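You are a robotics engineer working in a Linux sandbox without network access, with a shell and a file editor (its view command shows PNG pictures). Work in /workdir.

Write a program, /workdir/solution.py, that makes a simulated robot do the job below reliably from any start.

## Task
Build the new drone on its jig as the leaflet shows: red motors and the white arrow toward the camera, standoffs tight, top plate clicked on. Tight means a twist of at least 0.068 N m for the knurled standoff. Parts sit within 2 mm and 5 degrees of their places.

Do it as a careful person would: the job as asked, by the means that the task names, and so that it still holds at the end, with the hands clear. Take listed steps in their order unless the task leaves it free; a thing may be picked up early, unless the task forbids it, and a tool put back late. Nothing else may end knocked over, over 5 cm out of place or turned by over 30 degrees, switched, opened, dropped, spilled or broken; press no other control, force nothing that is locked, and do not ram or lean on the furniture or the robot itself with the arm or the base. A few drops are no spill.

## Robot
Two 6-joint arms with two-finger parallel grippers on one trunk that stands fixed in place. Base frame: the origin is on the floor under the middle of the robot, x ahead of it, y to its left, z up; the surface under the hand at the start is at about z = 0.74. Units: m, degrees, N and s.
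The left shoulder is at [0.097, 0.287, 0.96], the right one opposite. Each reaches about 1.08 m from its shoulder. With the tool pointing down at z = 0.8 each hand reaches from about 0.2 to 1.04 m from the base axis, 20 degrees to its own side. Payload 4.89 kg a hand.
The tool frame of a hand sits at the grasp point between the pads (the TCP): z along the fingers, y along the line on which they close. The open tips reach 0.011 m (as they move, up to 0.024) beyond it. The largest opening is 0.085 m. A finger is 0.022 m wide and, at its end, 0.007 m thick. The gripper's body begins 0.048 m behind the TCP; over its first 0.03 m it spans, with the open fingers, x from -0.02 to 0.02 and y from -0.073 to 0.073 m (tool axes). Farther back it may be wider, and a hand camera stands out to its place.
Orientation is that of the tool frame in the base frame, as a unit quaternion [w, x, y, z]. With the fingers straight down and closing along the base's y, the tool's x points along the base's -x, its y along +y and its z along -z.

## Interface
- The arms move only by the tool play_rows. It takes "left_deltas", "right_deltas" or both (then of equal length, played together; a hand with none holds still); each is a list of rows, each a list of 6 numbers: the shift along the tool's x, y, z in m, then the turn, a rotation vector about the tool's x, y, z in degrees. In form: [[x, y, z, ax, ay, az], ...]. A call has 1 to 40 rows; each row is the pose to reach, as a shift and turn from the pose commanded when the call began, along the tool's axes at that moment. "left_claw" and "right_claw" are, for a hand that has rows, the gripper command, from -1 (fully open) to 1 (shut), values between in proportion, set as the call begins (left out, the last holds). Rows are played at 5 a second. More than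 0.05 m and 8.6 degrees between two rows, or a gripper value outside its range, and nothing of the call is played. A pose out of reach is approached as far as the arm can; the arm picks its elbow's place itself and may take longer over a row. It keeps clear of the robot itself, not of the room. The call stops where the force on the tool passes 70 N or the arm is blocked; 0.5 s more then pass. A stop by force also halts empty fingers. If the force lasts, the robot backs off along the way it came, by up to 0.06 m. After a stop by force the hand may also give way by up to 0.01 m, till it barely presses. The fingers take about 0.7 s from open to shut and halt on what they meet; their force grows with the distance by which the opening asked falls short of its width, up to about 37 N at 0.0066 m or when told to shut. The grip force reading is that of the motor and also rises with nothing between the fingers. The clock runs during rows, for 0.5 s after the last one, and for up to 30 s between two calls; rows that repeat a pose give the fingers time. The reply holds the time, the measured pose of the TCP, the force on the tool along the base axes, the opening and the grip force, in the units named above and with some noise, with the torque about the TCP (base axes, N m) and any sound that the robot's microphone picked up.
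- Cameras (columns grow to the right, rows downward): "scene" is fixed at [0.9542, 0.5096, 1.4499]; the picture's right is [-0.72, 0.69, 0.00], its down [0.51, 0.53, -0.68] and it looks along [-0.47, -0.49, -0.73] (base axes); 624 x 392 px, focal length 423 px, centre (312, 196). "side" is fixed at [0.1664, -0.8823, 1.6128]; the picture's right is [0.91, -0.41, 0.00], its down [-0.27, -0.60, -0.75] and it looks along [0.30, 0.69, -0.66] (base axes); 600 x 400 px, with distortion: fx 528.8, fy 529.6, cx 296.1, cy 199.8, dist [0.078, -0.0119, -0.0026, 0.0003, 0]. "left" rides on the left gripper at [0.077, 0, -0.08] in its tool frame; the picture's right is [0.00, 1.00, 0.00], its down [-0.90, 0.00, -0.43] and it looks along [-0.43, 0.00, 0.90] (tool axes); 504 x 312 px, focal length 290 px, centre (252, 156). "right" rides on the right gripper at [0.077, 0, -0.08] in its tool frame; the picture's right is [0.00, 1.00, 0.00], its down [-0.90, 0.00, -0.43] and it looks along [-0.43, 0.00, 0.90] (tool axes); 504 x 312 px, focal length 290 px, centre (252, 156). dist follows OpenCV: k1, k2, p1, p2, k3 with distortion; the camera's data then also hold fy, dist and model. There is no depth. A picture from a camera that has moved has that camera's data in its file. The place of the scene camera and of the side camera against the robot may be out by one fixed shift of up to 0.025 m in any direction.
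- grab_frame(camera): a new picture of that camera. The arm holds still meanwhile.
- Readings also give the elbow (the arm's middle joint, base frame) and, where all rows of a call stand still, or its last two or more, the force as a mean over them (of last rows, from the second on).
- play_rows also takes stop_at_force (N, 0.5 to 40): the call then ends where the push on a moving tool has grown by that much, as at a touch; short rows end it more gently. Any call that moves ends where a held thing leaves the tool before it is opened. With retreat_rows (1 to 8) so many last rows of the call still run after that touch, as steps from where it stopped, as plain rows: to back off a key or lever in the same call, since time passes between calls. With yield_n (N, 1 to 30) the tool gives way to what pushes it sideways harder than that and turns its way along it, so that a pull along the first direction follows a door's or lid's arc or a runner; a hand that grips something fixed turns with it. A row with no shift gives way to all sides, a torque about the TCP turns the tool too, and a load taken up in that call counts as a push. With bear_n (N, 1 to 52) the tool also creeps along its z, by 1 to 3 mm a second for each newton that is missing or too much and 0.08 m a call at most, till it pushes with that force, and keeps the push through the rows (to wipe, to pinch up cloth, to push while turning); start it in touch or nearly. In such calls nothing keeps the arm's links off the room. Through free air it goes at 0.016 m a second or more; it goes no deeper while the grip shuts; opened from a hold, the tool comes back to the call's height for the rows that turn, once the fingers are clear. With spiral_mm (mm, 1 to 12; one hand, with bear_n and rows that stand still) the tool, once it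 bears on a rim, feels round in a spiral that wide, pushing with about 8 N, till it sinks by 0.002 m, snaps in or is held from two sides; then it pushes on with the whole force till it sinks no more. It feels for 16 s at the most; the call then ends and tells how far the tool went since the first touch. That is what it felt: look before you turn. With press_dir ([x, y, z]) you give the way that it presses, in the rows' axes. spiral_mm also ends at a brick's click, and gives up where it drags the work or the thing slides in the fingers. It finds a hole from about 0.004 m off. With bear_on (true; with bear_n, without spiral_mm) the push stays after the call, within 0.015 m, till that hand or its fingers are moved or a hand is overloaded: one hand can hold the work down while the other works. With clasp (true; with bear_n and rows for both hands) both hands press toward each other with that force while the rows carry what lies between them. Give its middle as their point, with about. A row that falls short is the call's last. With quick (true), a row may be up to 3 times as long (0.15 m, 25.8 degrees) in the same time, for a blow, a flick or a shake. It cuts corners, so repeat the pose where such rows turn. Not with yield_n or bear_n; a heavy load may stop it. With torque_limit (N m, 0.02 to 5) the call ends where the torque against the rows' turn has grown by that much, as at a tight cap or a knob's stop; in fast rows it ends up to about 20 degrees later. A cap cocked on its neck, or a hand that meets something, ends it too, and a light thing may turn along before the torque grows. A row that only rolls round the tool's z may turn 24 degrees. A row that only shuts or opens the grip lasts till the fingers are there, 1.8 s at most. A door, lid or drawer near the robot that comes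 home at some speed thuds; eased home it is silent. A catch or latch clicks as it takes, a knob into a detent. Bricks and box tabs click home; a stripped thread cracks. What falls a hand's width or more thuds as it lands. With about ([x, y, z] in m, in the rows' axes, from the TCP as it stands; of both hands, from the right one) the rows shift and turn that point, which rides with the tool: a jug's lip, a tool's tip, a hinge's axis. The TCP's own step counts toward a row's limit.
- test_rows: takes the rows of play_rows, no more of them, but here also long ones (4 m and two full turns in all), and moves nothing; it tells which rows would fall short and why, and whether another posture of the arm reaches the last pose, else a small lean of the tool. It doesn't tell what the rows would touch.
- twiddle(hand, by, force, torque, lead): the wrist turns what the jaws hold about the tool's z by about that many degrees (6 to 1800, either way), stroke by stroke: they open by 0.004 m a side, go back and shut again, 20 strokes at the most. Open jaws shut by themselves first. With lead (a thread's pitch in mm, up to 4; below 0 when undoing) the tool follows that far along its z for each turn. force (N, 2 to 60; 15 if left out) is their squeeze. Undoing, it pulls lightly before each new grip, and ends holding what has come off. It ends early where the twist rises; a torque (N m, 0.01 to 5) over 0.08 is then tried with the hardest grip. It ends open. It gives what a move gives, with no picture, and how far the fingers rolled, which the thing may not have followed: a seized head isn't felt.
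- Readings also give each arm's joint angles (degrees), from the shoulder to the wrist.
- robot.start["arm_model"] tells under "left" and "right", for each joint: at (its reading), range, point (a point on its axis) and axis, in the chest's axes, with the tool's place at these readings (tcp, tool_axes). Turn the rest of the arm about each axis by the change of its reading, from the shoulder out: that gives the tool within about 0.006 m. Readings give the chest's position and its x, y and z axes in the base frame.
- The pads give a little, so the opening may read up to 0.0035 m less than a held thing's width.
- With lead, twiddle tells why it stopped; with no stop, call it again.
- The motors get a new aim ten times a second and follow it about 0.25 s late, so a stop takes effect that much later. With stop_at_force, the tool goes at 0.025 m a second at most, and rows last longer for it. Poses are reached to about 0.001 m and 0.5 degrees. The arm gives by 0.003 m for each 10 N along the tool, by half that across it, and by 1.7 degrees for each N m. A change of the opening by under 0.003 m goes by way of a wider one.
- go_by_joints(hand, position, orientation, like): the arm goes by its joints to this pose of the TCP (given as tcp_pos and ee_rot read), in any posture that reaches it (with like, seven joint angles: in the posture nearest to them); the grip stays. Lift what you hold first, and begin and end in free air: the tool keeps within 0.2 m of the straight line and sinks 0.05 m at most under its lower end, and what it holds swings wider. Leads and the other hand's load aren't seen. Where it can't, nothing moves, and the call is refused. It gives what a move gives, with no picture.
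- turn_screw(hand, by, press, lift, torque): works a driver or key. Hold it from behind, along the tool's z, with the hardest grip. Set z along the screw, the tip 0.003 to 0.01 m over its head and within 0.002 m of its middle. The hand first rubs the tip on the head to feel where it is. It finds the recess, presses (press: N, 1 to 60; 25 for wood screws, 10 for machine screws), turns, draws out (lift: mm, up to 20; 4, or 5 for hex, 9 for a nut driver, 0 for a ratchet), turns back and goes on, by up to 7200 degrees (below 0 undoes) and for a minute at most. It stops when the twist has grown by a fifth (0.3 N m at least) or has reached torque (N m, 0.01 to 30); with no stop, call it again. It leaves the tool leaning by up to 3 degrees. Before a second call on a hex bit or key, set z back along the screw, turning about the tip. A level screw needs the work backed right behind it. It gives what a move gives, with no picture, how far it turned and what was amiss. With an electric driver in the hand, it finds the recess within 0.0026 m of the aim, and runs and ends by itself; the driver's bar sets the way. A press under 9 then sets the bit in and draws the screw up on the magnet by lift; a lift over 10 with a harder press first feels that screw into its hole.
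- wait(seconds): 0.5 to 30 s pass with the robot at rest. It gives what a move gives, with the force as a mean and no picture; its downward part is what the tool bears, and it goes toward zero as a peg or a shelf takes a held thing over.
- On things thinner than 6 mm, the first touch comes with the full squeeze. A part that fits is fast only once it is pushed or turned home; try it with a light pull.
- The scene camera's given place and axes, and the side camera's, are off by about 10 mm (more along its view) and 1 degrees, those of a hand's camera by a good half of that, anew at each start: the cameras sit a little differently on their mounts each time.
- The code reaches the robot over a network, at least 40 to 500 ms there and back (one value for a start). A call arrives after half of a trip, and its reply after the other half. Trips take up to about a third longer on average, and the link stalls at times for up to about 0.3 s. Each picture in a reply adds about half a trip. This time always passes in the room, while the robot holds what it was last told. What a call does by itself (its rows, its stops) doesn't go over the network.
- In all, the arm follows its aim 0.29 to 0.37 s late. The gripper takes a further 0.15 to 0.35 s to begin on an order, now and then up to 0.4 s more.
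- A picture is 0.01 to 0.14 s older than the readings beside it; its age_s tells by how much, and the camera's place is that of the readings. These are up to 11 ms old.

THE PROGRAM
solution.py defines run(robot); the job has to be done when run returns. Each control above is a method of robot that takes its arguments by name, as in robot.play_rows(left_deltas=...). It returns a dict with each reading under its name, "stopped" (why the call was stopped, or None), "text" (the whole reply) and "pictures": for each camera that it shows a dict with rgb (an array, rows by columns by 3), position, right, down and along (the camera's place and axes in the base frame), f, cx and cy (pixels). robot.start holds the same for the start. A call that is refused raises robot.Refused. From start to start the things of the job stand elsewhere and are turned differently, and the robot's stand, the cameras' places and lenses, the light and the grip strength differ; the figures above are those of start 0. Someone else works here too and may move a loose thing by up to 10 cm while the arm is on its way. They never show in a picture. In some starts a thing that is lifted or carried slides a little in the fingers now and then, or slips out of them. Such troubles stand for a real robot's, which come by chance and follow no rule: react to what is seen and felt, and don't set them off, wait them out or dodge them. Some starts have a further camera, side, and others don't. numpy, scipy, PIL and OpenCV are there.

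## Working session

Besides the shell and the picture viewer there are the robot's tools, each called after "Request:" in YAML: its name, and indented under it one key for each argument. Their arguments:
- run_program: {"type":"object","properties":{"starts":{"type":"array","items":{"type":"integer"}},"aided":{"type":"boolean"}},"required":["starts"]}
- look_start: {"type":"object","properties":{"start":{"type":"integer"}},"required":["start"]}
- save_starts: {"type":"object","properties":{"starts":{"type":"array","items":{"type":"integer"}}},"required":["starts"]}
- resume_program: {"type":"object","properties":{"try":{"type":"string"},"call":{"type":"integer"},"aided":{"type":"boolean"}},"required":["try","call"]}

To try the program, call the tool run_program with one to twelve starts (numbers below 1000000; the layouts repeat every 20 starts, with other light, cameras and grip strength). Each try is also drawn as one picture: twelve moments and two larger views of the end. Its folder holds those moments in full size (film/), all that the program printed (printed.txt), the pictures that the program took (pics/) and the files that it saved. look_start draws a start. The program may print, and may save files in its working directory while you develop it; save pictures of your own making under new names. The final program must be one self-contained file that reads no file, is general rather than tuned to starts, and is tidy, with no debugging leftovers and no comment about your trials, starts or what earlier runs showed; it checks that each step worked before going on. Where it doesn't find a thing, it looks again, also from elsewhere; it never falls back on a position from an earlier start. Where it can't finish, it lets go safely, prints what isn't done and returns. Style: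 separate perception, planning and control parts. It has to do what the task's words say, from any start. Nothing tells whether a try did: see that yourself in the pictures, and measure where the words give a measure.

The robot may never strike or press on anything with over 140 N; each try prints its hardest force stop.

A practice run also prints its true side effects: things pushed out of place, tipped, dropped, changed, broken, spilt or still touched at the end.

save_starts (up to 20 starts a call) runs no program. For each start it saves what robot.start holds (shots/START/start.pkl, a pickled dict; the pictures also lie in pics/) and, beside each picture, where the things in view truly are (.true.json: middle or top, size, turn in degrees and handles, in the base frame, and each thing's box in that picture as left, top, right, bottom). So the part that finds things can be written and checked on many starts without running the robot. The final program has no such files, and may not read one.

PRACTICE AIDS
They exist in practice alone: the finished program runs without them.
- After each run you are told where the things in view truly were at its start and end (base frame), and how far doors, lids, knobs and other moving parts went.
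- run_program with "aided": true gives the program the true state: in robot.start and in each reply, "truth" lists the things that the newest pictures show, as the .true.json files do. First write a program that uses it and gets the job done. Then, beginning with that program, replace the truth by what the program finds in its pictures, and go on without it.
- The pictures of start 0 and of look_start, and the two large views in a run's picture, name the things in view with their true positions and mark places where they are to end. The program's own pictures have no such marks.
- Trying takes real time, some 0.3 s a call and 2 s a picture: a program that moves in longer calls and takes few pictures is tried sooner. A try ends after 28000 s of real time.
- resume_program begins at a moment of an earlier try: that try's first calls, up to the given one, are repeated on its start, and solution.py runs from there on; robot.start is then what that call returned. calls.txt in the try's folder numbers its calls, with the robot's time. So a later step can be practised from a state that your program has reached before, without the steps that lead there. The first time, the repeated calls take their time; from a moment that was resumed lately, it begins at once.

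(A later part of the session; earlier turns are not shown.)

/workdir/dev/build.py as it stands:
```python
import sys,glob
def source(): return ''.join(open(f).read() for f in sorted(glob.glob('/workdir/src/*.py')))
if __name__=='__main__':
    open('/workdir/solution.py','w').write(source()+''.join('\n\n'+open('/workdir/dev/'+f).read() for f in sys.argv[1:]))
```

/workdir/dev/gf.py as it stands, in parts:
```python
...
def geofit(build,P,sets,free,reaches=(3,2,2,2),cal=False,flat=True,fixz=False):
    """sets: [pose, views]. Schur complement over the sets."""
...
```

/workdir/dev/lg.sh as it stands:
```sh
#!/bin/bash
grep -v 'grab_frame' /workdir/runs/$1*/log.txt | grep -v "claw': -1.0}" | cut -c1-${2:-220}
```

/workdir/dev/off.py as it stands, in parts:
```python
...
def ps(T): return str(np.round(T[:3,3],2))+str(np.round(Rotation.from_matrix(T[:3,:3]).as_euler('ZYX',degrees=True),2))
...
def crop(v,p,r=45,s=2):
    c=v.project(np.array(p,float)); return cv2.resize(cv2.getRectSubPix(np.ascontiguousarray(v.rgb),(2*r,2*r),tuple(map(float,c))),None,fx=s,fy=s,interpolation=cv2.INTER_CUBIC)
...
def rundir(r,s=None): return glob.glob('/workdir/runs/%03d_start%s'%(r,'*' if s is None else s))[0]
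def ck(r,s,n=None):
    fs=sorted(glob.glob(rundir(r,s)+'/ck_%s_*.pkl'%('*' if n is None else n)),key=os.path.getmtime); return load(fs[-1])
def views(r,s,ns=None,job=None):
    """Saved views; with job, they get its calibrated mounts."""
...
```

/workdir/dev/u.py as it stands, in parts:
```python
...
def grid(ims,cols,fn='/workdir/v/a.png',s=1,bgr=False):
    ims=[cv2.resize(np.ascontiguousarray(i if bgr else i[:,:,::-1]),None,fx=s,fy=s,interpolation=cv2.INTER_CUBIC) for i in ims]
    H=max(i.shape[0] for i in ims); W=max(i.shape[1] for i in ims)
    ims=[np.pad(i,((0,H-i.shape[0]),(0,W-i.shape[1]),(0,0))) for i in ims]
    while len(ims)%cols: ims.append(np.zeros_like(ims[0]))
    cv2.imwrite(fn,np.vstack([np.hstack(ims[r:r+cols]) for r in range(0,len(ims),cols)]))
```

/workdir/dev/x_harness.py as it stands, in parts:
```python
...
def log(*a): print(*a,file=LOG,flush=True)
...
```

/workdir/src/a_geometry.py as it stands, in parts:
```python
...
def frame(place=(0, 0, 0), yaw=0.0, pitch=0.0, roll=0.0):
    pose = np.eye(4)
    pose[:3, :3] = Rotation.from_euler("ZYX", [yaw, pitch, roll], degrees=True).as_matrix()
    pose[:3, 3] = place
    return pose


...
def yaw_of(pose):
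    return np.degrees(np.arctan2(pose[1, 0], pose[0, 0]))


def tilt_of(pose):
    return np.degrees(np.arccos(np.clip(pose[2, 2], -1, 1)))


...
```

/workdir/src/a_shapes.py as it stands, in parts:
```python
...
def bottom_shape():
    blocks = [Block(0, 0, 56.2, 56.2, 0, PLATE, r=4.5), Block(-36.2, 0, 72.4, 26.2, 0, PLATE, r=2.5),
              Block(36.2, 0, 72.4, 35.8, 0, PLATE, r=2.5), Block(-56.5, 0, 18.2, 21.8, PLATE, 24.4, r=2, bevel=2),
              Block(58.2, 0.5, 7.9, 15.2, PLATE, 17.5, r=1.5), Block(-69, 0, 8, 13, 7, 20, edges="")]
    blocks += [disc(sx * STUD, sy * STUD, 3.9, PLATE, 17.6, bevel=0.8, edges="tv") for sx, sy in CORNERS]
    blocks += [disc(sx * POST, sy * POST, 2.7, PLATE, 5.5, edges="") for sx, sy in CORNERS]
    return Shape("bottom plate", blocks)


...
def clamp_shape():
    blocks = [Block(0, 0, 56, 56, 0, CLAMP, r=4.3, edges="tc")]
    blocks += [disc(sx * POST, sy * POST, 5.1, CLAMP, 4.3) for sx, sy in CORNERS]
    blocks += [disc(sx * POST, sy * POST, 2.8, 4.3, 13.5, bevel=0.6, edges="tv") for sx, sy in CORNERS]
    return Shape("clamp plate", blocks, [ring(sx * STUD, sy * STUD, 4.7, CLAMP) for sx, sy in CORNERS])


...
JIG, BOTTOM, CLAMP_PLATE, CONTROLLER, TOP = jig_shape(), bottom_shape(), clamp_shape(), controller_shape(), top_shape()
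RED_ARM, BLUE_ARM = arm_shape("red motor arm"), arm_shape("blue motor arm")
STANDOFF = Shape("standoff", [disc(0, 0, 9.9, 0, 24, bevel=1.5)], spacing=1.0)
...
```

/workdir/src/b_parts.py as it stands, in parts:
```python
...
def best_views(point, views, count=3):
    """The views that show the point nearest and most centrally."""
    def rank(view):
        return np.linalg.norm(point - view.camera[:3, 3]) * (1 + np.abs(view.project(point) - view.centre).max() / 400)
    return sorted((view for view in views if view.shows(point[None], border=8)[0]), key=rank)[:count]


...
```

View /workdir/start0/pics/000_scene.png

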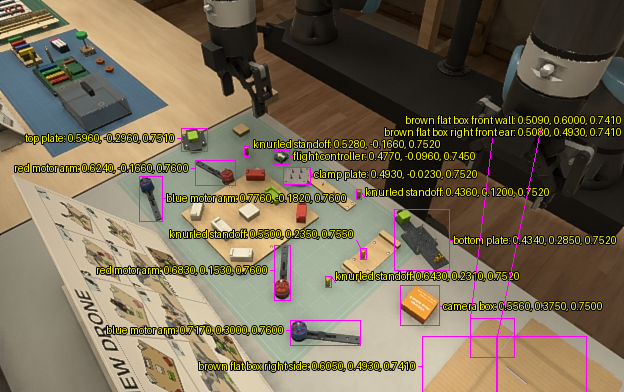

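```bash
cd /workdir; ls runs; ls runs/016_start0 runs/016_start0/film; cat dev/gf.py dev/geo.py dev/u.py; dev/lg.sh 016 200 | grep -v '^  #' | head -90
```

```text
002_start3
003_start3
004_start17
005_start0
005_start1
005_start2
005_start3
006_start0
007_start0
008_start10
008_start11
008_start12
008_start13
008_start14
008_start15
008_start4
008_start5
008_start6
008_start7
008_start8
008_start9
009_start14
010_start0
010_start14
010_start4
011_start0
012_start0
013_start0
014_start0
015_start0
016_start0
runs/016_start0:
calls.txt
ck_356_740.5.pkl
ck_391_896.4.pkl
ck_422_952.9.pkl
ck_456_997.7.pkl
ck_500_1050.2.pkl
film
film.png
log.txt
pics
printed.txt
solution.py
v

runs/016_start0/film:
00_418s.png
01_440s.png
02_494s.png
03_596s.png
04_670s.png
05_715s.png
06_753s.png
07_832s.png
08_888s.png
09_996s.png
10_1049s.png
11_1050s.png
from off import *
exec(open('geo.py').read())
def geofit(build,P,sets,free,reaches=(3,2,2,2),cal=False,flat=True,fixz=False):
    """sets: [pose, views]. Schur complement over the sets."""
    P=dict(P); nf=len(free)
    for reach in reaches:
        sh=build(P); dsh=[build({**P,k:P[k]+1e-4}) for k in free]; blocks=[]
        for pose,views in sets:
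            mounts=list({id(v.mount):v.mount for v in views}.values()) if cal else []
            R,O,W=[],[],[]; n=6+6*len(mounts)
            for v in views:
                idx,world,gain,off,w=edge_equations(sh,pose,v,reach)
                if not len(idx): continue
                r=np.zeros((len(idx),n+nf)); r[:,:6]=pose_rows(world,gain,pose[:3,3])
                if cal:
                    c=v.camera; q=-pose_rows(world,gain,c[:3,3]); f=6+6*mounts.index(v.mount); r[:,f:f+6]=np.c_[q[:,:3]@c[:3,:3],q[:,3:]@c[:3,:3]]
                eye=apply(inverse(pose),v.camera[:3,3])
                for k,d in enumerate(dsh):
                    if len(d.rows)==len(sh.rows): r[:,n+k]=dot(apply(pose,d.edges_from(eye)[0][idx])-world,gain)/1e-4
                R.append(r);O.append(off);W.append(w)
            R,O,W=map(np.concatenate,(R,O,W))
            d=np.r_[.01,.01,1e6 if fixz else .01,[1e6 if flat else .01]*2,.01,[.01]*(n-6)]
            blocks.append([R,O,W,n,d,np.zeros(n+nf),mounts])
        for sc in (reach/2,reach/3,reach/3):
            S=np.eye(nf)*1.0; g=np.zeros(nf); keep=[]
            for R,O,W,n,d,x,_ in blocks:
                A=R.T*(W*robust(O-R@x,sc)); H=A@R; b=A@O; Hi=np.linalg.inv(H[:n,:n]+np.diag(d))
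                S+=H[n:,n:]-H[n:,:n]@Hi@H[:n,n:]; g+=b[n:]-H[n:,:n]@Hi@b[:n]; keep.append((H,b,Hi))
            y=np.linalg.solve(S,g)
            for B,(H,b,Hi) in zip(blocks,keep): n=B[3]; B[5]=np.r_[Hi@(b[:n]-H[:n,n:]@y),y]
        for s,B in zip(sets,blocks):
            x=B[5]; s[0]=shifted(turned_about(s[0],s[0][:3,3],x[3:6]),x[:3])
            for j,m in enumerate(B[6]): m.pose=m.pose@screw(x[6+6*j:9+6*j],x[9+6*j:12+6*j])
        for k,nm in enumerate(free): P[nm]+=np.clip(y[k],-1,1)
    sd=np.sqrt(np.diag(np.linalg.inv(S)))
    print(' '.join('%s=%.2f(%.2f)'%(n,P[n],sd[k]) for k,n in enumerate(free)))
    return P
# parametric models for measuring
def jig(p):
    B=[Block(0,0,p['b'],p['b'],0,p['bh'],edges='tbvc'),Block(0,0,p['c'],p['c'],p['bh'],p['ch'],edges='tbvc')]
    for x0,x1,w,s in ((p['n0'],p['n1'],p['nw'],-1),(p['t0'],p['t1'],p['tw'],1)):
        B.append(Block(s*(x0+x1)/2,0,x1-x0,w,p['bh'],p['ch'],edges='tbvc'))
        B.append(Block(s*(x1-p['ww']/2),0,p['ww'],w,p['ch'],p['wh'],r=0.5,bevel=p['bv'],edges='t'))
        for t in (-1,1): B.append(Block(s*(x0+p['wi']+x1)/2,t*(w-p['ww'])/2,x1-x0-p['wi'],p['ww'],p['ch'],p['wh'],r=0.5,bevel=p['bv'],edges='t'))
    for a in (45,135,-135,-45):
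        F=frame(yaw=a)
        B.append(Block(*apply(F,(p['ar'],0,0))[:2],p['al'],p['aw'],p['bh'],p['ah'],yaw=a,edges='tbvc'))
        for t in (-1,1): B.append(Block(*apply(F,(p['awr'],t*(p['aw']-p['ww'])/2,0))[:2],p['awl'],p['ww'],p['ah'],p['awh'],yaw=a,r=.5,bevel=p['bv'],edges='t'))
    return Shape('jig',B,[ring(sx*p['sx'],sy*p['sy'],p['sd'],p['sz']) for sx,sy in CORNERS],spacing=2.5)
JIGP=dict(b=206,bh=8,c=32,ch=20,n0=54,n1=78.5,nw=41,t0=55,t1=80,tw=51,ww=6,wh=26,bv=1.5,wi=4,ar=107.5,al=21,aw=41,ah=22,awr=111,awl=13,awh=27,sx=20,sy=95.5,sd=6,sz=8.3)
def bottom(p):
    B=[Block(0,0,p['l'],p['w'],0,p['t'],r=p['r']),Block(-p['n']/2,0,p['n'],p['nw'],0,p['t'],r=p['r2']),Block(p['e']/2,0,p['e'],p['ew'],0,p['t'],r=p['r2']),
       Block(p['cx'],0,p['cl'],p['cw'],p['t'],p['ch'],r=p['cr'],bevel=p['cr']),Block(p['xx'],p['xy'],p['xl'],p['xw'],p['t'],p['xh'],r=1.5)]
    B+=[disc(sx*p['s'],sy*p['s'],p['sd'],p['t'],p['sh'],bevel=0.8,edges='tv') for sx,sy in CORNERS]
    B+=[disc(sx*p['p'],sy*p['p'],p['pd'],p['t'],p['ph'],bevel=0.5,edges='tv') for sx,sy in CORNERS]
    return Shape('bottom',B)
BOTP=dict(l=56,w=56,t=2,r=5,n=70,nw=26,r2=3,e=72,ew=36,cx=-57,cl=20,cw=20,ch=24,cr=1.5,xx=58,xy=0,xl=8,xw=16,xh=18,s=21,sd=3.5,sh=19,p=9.7,pd=2.4,ph=5)
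def arm(p):
    B=[Block((p['e']+112)/2,0,112-p['e'],p['w'],0,p['t'],r=p['r']),disc(112,0,p['pd'],0,p['t']),disc(112,0,p['md'],p['t'],p['mh'],bevel=p['bv'],edges='tv'),disc(112,0,p['sd'],p['mh'],p['sh'],bevel=0.5,edges='tv'),
       Block(p['bx'],0,p['bl'],p['bw'],0,p['bh'],edges='t')]
    return Shape('arm',B,[ring(p['h1'],0,p['d1'],p['t']),ring(p['h2'],0,p['d2'],p['t'])])
ARMP=dict(e=8.2,w=13,t=4,r=2,pd=29,md=27.5,mh=25,bv=1,sd=5,sh=40,bx=73,bl=11,bw=13.4,bh=6,h1=13.7,d1=3.2,h2=29.7,d2=4.4)
def clamp(p):
    B=[Block(0,0,p['l'],p['l'],0,p['t'],r=p['r'],edges='tbc')]
    B+=[disc(sx*p['p'],sy*p['p'],p['sd'],p['t'],p['sh']) for sx,sy in CORNERS]
    B+=[disc(sx*p['p'],sy*p['p'],p['pd'],p['sh'],p['ph'],bevel=0.6,edges='tv') for sx,sy in CORNERS]
    return Shape('clamp',B,[ring(sx*p['s'],sy*p['s'],p['d'],p['t']) for sx,sy in CORNERS])
CLAP=dict(l=56,t=2,r=4,p=10,sd=5,sh=4.5,pd=2.6,ph=15,s=21,d=4.8)
def fc(p):
    B=[Block(0,0,p['l'],p['l'],p['z'],p['h'],r=p['r'],edges='tc'),Block(0,0,p['l'],p['l'],0,p['t'],r=p['r'],edges='b'),Block(0,0,24,24,p['t'],p['z'],edges='')]
    A=[(-p['a0'],0),(-p['a1'],-p['aw']),(-p['a1'],-p['as']),(p['a2'],-p['as']),(p['a2'],p['as']),(-p['a1'],p['as']),(-p['a1'],p['aw'])]
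    return Shape('fc',B,[ring(sx*p['s'],sy*p['s'],p['d'],p['h']) for sx,sy in CORNERS]+[painted(A,p['h'])])
FCP={'l':28,'z':9.4,'h':11,'r':2,'t':1.6,'a0':11.6,'a1':2,'aw':7,'as':2.5,'a2':10,'s':10,'d':3.8}
def top(p):
    B=[Block(0,0,p['l'],p['w'],p['z0'],p['z1'],r=p['r']),Block(0,0,p['tl'],p['tw'],p['z0'],p['z1'],r=p['r2']),Block(0,0,p['gl'],p['gw'],p['z1'],p['gh'],r=p['gr'],bevel=p['gr'])]
    B+=[disc(sx*p['s'],sy*p['s'],p['sd'],0,p['z0'],edges='bv') for sx,sy in CORNERS]
    return Shape('top',B,[ring(sx*p['s'],sy*p['s'],p['d'],p['z1']) for sx,sy in CORNERS])
TOPP=dict(l=56,w=56,z0=7,z1=9,r=5,tl=86,tw=30,r2=3,gl=30,gw=24,gh=23,gr=2,s=21,sd=15,d=5.4)
def standoff(p):
    return Shape('standoff',[disc(0,0,p['d'],0,p['h'],bevel=p['bv'])],spacing=1.0)
STAP=dict(d=10,h=24,bv=1)
import pickle,cv2,numpy as np,glob,json
def snap(run,n,h='right'):
    return pickle.load(open(glob.glob(f'/workdir/runs/{run}_*')[0]+f'/snap_{n}.pkl','rb'))['pictures'][h]
def grid(ims,cols,fn='/workdir/v/a.png',s=1,bgr=False):
    ims=[cv2.resize(np.ascontiguousarray(i if bgr else i[:,:,::-1]),None,fx=s,fy=s,interpolation=cv2.INTER_CUBIC) for i in ims]
    H=max(i.shape[0] for i in ims); W=max(i.shape[1] for i in ims)
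    ims=[np.pad(i,((0,H-i.shape[0]),(0,W-i.shape[1]),(0,0))) for i in ims]
    while len(ims)%cols: ims.append(np.zeros_like(ims[0]))
    cv2.imwrite(fn,np.vstack([np.hstack(ims[r:r+cols]) for r in range(0,len(ims),cols)]))
match 0.00029999999999996696 571.9
RESUMED /workdir/runs/015_start0/ck_315_562.9.pkl
look standoff [435.96 120.05 739.82][ 0. -0.  0.] -> [436.29 119.94 739.82][-0. -0.  0.] [0.92, 0.89, 0.92]
room 12.730270402283264
held [ 0.06 -0.08 37.69][ 179.66   -0.23 -179.88] nominal [ 0.  0. 38.][180.   0. 180.]
inhand [-0.4  -0.28 37.69][ 179.66   -0.23 -179.88] 0.61 free [-1.03 -0.17 38.46][ 179.66    1.24 -179.85] 0.72
inhand [-0.6  -0.05 37.69][ 179.66   -0.23 -179.88] 0.77 free [-1.1  -0.06 38.51][ 179.66    1.43 -179.57] 0.87
settle [ 0.19243484 -0.42873791  0.25128288]
feel True [0.88 0.03 7.55][0. 0. 0.]
spiral [-0.04  1.28  2.55][-0.11 -0.11 -0.23]  | stopped in row 2 (left hand): it sank and bears again, or is held from two sides; the commanded pose is now the measured one
     | fingers rolled: 1070.0 | strokes: 7 ['stopped', 'text', 'time', 'chest position', 'chest axes', 'fingers rolled', 'strokes', 'pictures']
twiddled [-0.87  0.18  0.55][-170.37   -0.23    0.08]
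     | fingers rolled: 390.0 | strokes: 5 | stopped: the twist at the wrist rose to the torque asked for ['stopped', 'text', 'time', 'chest position', 'chest axes', 'fingers rolled', 'strokes', 'pictu
twiddled [0.41 0.43 0.35][-37.21   0.19   0.01]
M [0.03 0.01 0.03] 142.44179915488664
M [ 0.02 -0.06  0.  ] 141.46320575911903
M [ 0.04 -0.01  0.06] 140.59213323525603
M [0.02 0.   0.08] 139.14276570407299
M [ 0.04 -0.03  0.03] 138.27067762437554
M [ 0.01 -0.01  0.08] 136.82269544369507
look standoff [624.77  20.2  773.26][-0.  0.  0.] -> [625.22  20.99 773.31][-0. -0.  0.] [0.9, 0.81, 0.79]
CHECKPOINT 356 s
look standoff [643.65 231.09 739.77][0. 0. 0.] -> [642.84 231.08 739.76][ 0. -0.  0.] [0.91, 0.93, 0.84]
room 17
held [ 0.04 -0.67 37.79][179.77  -0.12 179.77] nominal [ 0.  0. 38.][ 180.    0. -180.]
inhand [-0.35  0.1  37.79][179.77  -0.11 179.77] 0.80 free [-0.96  0.24 38.7 ][ 179.77    1.66 -179.54] 0.98
inhand [-0.24 -0.07 37.79][179.77  -0.11 179.77] 0.66 free [-0.83  0.08 38.57][ 179.78    1.41 -179.49] 0.86
settle [ 0.36505924  0.16578901 -0.47519242]
feel True [ 0.43 -0.37  7.68][ 0.11 -0.34  0.11]
spiral [-0.16  0.78  2.68][ 0.11 -0.8  -0.12]  | stopped in row 2 (left hand): it sank and bears again, or is held from two sides; the commanded pose is now the measured one
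     | fingers rolled: 1070.0 | strokes: 7 ['stopped', 'text', 'time', 'chest position', 'chest axes', 'fingers rolled', 'strokes', 'pictures']
twiddled [0.09 1.05 1.58][-169.9     0.87    0.3 ]
     | fingers rolled: 362.0 | strokes: 5 | stopped: the twist at the wrist rose to the torque asked for ['stopped', 'text', 'time', 'chest position', 'chest axes', 'fingers rolled', 'strokes', 'pictu
twiddled [-0.07  0.95  1.48][-17.61  -0.87   0.15]
     | fingers rolled: 1.0 | strokes: 2 | stopped: the twist at the wrist rose to the torque asked for ['stopped', 'text', 'time', 'chest position', 'chest axes', 'fingers rolled', 'strokes', 'picture
look standoff [667.17  20.19 773.24][0. 0. 0.] -> [667.11  21.07 773.26][ 0. -0. -0.] [0.89, 0.9, 0.79]
CHECKPOINT 391 s
look standoff [549.6  234.69 742.85][-0. -0.  0.] -> [550.   234.74 742.85][-0. -0.  0.] [0.93, 0.89, 0.95]
room 13.656116518775747
held [ 0.13  0.44 37.69][-179.89    0.11 -180.  ] nominal [ 0.  0. 38.][-180.    0. -180.]
inhand [-0.46 -0.33 37.69][-179.89    0.11 -180.  ] 0.78 free [-1.02 -0.28 38.54][-179.88    1.5  -179.44] 0.87
inhand [ 0.12 -0.28 37.69][-179.89    0.11 -180.  ] 0.79 free [-0.61 -0.24 38.92][-179.88    1.55 -179.11] 0.85
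settle [-0.03577115  0.09596257 -0.48706326]
feel True [-0.06 -2.7   9.89][-0.   -0.11  0.  ]
spiral [-1.16 -4.7   1.19][-0.   -0.11  0.  ]  | stopped in row 2 (left hand): it sank and bears again, or is held from two sides; the commanded pose is now the measured one
     | fingers rolled: 180.0 | strokes: 2 | stopped: the grip shut on nothing ['stopped', 'text', 'time', 'chest position', 'chest axes', 'fingers rolled', 'strokes', 'pictures']
twiddled [-2.09 -4.52 -0.71][-0.23 -0.23 -0.34]
look standoff [624.76 -22.2  773.42][-0.  0.  0.] -> [625.01 -23.79 773.42][-0. -0. -0.] [0.36, 0.21, 0.45]
CHECKPOINT 422 s
look flight controller [477.35 -96.06 739.55][96.91  0.25 -0.07] -> [477.14 -95.9  739.93][96.91  0.37 -0.42] [0.75, 0.83, 0.8]
room 9.84740852521437
held [-0.13 -0.63 26.69][179.99  -0.01 179.84] nominal [ 0.   0.  26.4][180.   0. 180.]
inhand [-0.31  0.07 26.69][-179.9    -0.01  179.84] 0.71 free [-0.85  0.05 27.59][-179.91   -1.04  179.92] 0.81
inhand [-0.32  0.04 26.69][179.71  -0.01 179.84] 0.72 free [-0.89  0.11 27.49][ 179.77   -0.52 -179.76] 0.77
settle [-0.50937233 -0.02463175 -0.08016457]
inhand [-0.21  0.08 26.69][-179.83   -0.01  179.84] 0.67 free [-0.94  0.16 27.59][-179.97   -0.31 -179.51] 0.72
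feel True [ 1.49  0.27 11.18][-0.4  -0.13 -0.29]
inhand [-0.22  0.08 26.69][-179.83   -0.01  179.84] 0.67 free [-1.05  0.19 27.7 ][ 179.99   -0.19 -179.36] 0.73
bear 5 [0.51 0.8  2.98][-0.51 -0.13 -0.29] 
inhand [-0.24  0.08 26.69][-179.99   -0.01  179.84] 0.66 free [-0.83  0.17 27.45][ 179.98   -0.47 -179.49] 0.71
look flight controller [646.49  -0.18 778.61][-0.36 -0.1  -0.51] -> [646.45   0.1  775.75][-0.34  0.99 -0.11] [0.75, 0.77, 0.75]
PLACED flight controller [0.48 1.1  0.12][-0.33  0.96  0.11]
CHECKPOINT 456 fc
look top plate [ 596.15 -296.33  739.72][65.54 -0.63  1.44] -> [ 596.05 -296.06  740.29][65.63  0.51  0.05] [0.69, 0.69, 0.75]
room 38.97852047758759
held [-0.01  0.61 35.49][ 179.88   -0.03 -179.84] nominal [ 0.    0.   35.21][180.   0. 180.]
inhand [-0.42  0.12 35.49][ 179.95   -0.04 -179.84] 0.64 free [-0.5   0.07 35.52][-179.87   -0.59 -179.97] 0.64
inhand [-0.49  0.11 35.49][ 179.89   -0.04 -179.84] 0.62 free [-0.79  0.08 35.7 ][ 180.     -0.63 -179.84] 0.67
settle [ 0.81208962  0.22852943 -0.08079634]
inhand [-0.62  0.13 35.49][ 179.85   -0.04 -179.84] 0.62 free [-0.67  0.11 35.62][ 179.87   -0.64 -179.58] 0.69
feel True [0.35 0.73 0.68][0.27 0.01 0.15]
inhand [-0.52  0.17 35.49][ 179.82   -0.04 -179.84] 0.60 free [-0.68  0.12 35.62][ 179.96   -0.66 -179.59] 0.68
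bear 8 [0.44 0.97 0.58][0.3  0.01 0.15] 
inhand [-0.52  0.17 35.49][ 179.78   -0.04 -179.84] 0.60 free [-0.7   0.11 35.63][ 179.97   -0.67 -179.78] 0.67
bear 16 [0.51 1.14 0.58][ 0.34 -0.1   0.26] 
inhand [-0.5   0.16 35.49][ 179.84   -0.04 -179.84] 0.59 free [-0.68  0.11 35.62][ 179.97   -0.67 -179.76] 0.67
bear 24 [0.6  1.13 0.49][ 0.28 -0.1   0.26] 
inhand [-0.51  0.16 35.49][ 179.82   -0.04 -179.84] 0.59 free [-0.68  0.11 35.63][ 179.97   -0.7  -179.82] 0.68
bear 32 [0.95 1.26 0.39][ 0.3  -0.33  0.15] 
inhand [-0.54  0.19 35.49][ 179.69   -0.04 -179.84] 0.56 free [-0.57  0.12 35.52][ 179.94   -0.93 -179.98] 0.67
bear 40 [ 1.56  1.5  -2.  ][ 0.42 -0.79  0.14] 
inhand [-1.5  -0.5  35.48][ 179.51   -0.02 -179.84] 0.46 free [-0.13  0.12 33.27][ 179.94   -1.3  -179.85] 0.68
pull [ 2.45  0.88 -1.89][ 0.61 -0.7   0.25]
look top plate [648.42  -0.06 788.34][ 0.61 -0.66  0.04] -> [646.43   0.39 790.69][ 0.04  0.27 -0.3 ] [0.65, 0.65, 0.62]
PLACED top plate [0.45 1.33 0.37][ 0.05  0.24 -0.08]
CHECKPOINT 500 top
```

```bash
cd /workdir/dev; cat > t9.py <<'EOF'
from gf import *
import re
job=ck(16,0,356); table=job.scene.table; print('table',table)
sets={}
for r in (13,14,15,16):
    L=open(rundir(r,0)+'/log.txt').read().split('\n'); ns=[]
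    V={v.n:v for v in views(r,0,None,job)}
    for l in L:
        m=re.match(r'  #(\d+) grab',l)
        if m: ns.append(int(m[1]))
        m=re.match(r'look ([a-z ]+) \[.*-> \[(.*)\]\[(.*)\] \[',l)
        if m:
            p=[float(x) for x in m[2].split()]; a=[float(x) for x in m[3].split()]
            print(r,m[1],p,a)
            sets.setdefault(m[1].replace('red ','').replace('blue ',''),[]).append([frame(p,*a),[V[n] for n in ns[-3:]]])
def ontable(S,zs=(740,)):
    out=[]
    for p,v in S:
        for z in zs:
            if abs(p[2,3]-z)<2 and tilt_of(p)<3: out.append([frame((*p[:2,3],z-740+table),yaw_of(p)),v])
    return out
geofit(standoff,dict(d=9.9,h=24,bv=1.5),ontable(sets['standoff'],(740,743,773.5)),['d','h','bv'],fixz=True)
geofit(fc,{'l':28,'z':9.2,'h':10.6,'r':2.6,'t':1.6,'a0':12.3,'a1':1.85,'aw':7.35,'as':2.65,'a2':10.25,'s':10,'d':3.8},ontable(sets['flight controller'],(740,775.5)),['l','h','r','a0','a1','aw','as','a2','s','d'],fixz=True)
geofit(top,dict(l=56,w=55.8,z0=7.2,z1=8.9,r=5.5,tl=86.2,tw=29.8,r2=3.5,gl=29.7,gw=22.9,gh=23,gr=2,s=21.2,sd=15,d=5.4),ontable(sets['top plate'],(740,791.5)),['l','w','z0','z1','r','tl','tw','gl','gw','gh','gr','s','sd','d'],fixz=True)
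geofit(arm,dict(e=6.9,w=13,t=4,r=1.8,pd=29,md=27.3,mh=24.6,bv=1.6,sd=4.9,sh=38.5,bx=73.3,bl=11.1,bw=13,bh=6,h1=13,d1=3.3,h2=28.9,d2=4.4),[[p@frame((1.1,0,0)),v] for p,v in ontable(sets['motor arm'],(740,767))],['e','w','t','pd','md','mh','bv','sd','sh','bx','bl','bh','h1','d1','h2','d2'],fixz=True)
geofit(clamp,dict(l=56,t=2,r=4.3,p=10,sd=5.1,sh=4.3,pd=2.8,ph=13.5,s=21.2,d=4.7),ontable(sets['clamp plate'],(771,)),['l','t','r','p','sd','sh','pd','ph','s','d'],fixz=True)
geofit(bottom,dict(l=56.2,w=56.2,t=2.6,r=4.5,n=72.4,nw=26.2,r2=2.5,e=72.4,ew=35.8,cx=-56.5,cl=18.2,cw=21.8,ch=24.4,cr=2,xx=58.2,xy=0.5,xl=7.9,xw=15.2,xh=17.5,s=21.2,sd=3.9,sh=17.6,p=10,pd=2.7,ph=5.5),ontable(sets['bottom plate'],(740,764)),['l','w','t','nw','ew','cx','cl','cw','ch','cr','xx','xy','xl','xw','xh','s','sd','sh','p','ph'],fixz=True)
EOF
python3 t9.py
```

```text
table 739.8093807758308
13 bottom plate [433.79, 285.02, 739.46] [74.4, 0.09, 0.36]
13 bottom plate [646.27, -0.57, 763.49] [-0.01, -0.44, -0.09]
13 red motor arm [636.48, 103.6, 741.28] [46.4, 0.77, -0.29]
13 red motor arm [646.33, 0.4, 766.78] [134.97, -0.04, 0.3]
13 red motor arm [636.89, -232.31, 740.75] [101.01, 0.55, 0.17]
13 red motor arm [646.89, 0.86, 767.55] [-134.92, 0.12, -0.03]
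14 blue motor arm [672.7, 352.78, 741.36] [-50.14, 0.39, -0.0]
14 blue motor arm [646.34, 0.11, 766.77] [45.42, 0.06, 0.02]
14 blue motor arm [794.57, -116.16, 741.03] [-105.87, 0.37, -0.31]
14 blue motor arm [646.34, -0.6, 774.02] [-44.91, -4.42, -0.75]
14 clamp plate [492.71, -22.04, 743.82] [38.14, 0.1, 8.84]
14 clamp plate [645.96, -1.01, 771.33] [-0.0, 0.03, -0.22]
15 standoff [528.27, -165.47, 739.82] [-0.0, -0.0, 0.0]
15 standoff [667.42, -21.27, 773.37] [-0.0, 0.0, 0.0]
16 standoff [436.29, 119.94, 739.82] [-0.0, -0.0, 0.0]
16 standoff [625.22, 20.99, 773.31] [-0.0, -0.0, 0.0]
16 standoff [642.84, 231.08, 739.76] [0.0, -0.0, 0.0]
16 standoff [667.11, 21.07, 773.26] [0.0, -0.0, -0.0]
16 standoff [550.0, 234.74, 742.85] [-0.0, -0.0, 0.0]
16 standoff [625.01, -23.79, 773.42] [-0.0, -0.0, -0.0]
16 flight controller [477.14, -95.9, 739.93] [96.91, 0.37, -0.42]
16 flight controller [646.45, 0.1, 775.75] [-0.34, 0.99, -0.11]
16 top plate [596.05, -296.06, 740.29] [65.63, 0.51, 0.05]
16 top plate [646.43, 0.39, 790.69] [0.04, 0.27, -0.3]
d=9.78(0.04) h=23.42(0.56) bv=1.21(0.73)
l=27.60(0.09) h=11.03(0.09) r=2.00(0.32) a0=12.15(0.17) a1=1.68(0.10) aw=7.41(0.14) as=2.65(0.05) a2=10.31(0.13) s=10.07(0.06) d=3.84(0.11)
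l=55.53(0.23) w=55.69(0.11) z0=7.17(0.39) z1=9.07(0.11) r=4.98(0.31) tl=85.88(0.15) tw=29.96(0.13) gl=28.32(0.15) gw=23.20(0.12) gh=23.10(0.20) gr=1.22(0.27) s=21.67(0.05) sd=12.89(0.17) d=4.13(0.12)
e=7.82(0.10) w=12.97(0.05) t=4.73(0.09) pd=28.64(0.08) md=27.68(0.06) mh=25.44(0.39) bv=2.96(0.58) sd=4.91(0.07) sh=39.09(0.12) bx=73.90(0.46) bl=11.40(0.90) bh=6.52(0.15) h1=13.29(0.10) d1=2.92(0.13) h2=29.44(0.09) d2=4.60(0.11)
l=55.86(0.10) t=2.78(0.13) r=4.16(0.34) p=10.02(0.04) sd=5.31(0.12) sh=5.04(0.34) pd=3.03(0.11) ph=15.09(0.27) s=21.03(0.05) d=4.88(0.11)
l=56.33(0.17) w=56.38(0.09) t=2.08(0.12) nw=26.17(0.11) ew=36.48(0.14) cx=-56.43(0.11) cl=16.52(0.23) cw=21.07(0.16) ch=24.00(0.24) cr=1.12(0.36) xx=58.13(0.08) xy=0.70(0.11) xl=8.33(0.11) xw=15.23(0.22) xh=18.23(0.41) s=21.03(0.04) sd=3.93(0.07) sh=17.23(0.29) p=9.96(0.07) ph=5.87(0.28)
```

```bash
cd /workdir/dev; cat > t10.py <<'EOF'
from off import *
job=ck(10,14); V=views(10,14,None,job)
s=[t for t in job.scene.loose if t.shape is STANDOFF and tilt_of(t.pose)>45][0]; print(ps(s.pose))
ims=[crop(v,s.middle,22,6) for v in best_views(s.middle,V,8)]
a=cv2.imread('/workdir/start0/pics/000_side.png')[:,:,::-1]
grid(ims,4,'/workdir/v/b.png')
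f=[cv2.imread(p) for p in sorted(glob.glob('/workdir/runs/016_start0/film/*.png'))]; print(f[0].shape)
grid([f[k] for k in (2,4,8,9)],2,bgr=True)
EOF
python3 t10.py
```

```text
[546.53 155.82 744.78][-92.98  90.   179.15]
(400, 640, 3)
```

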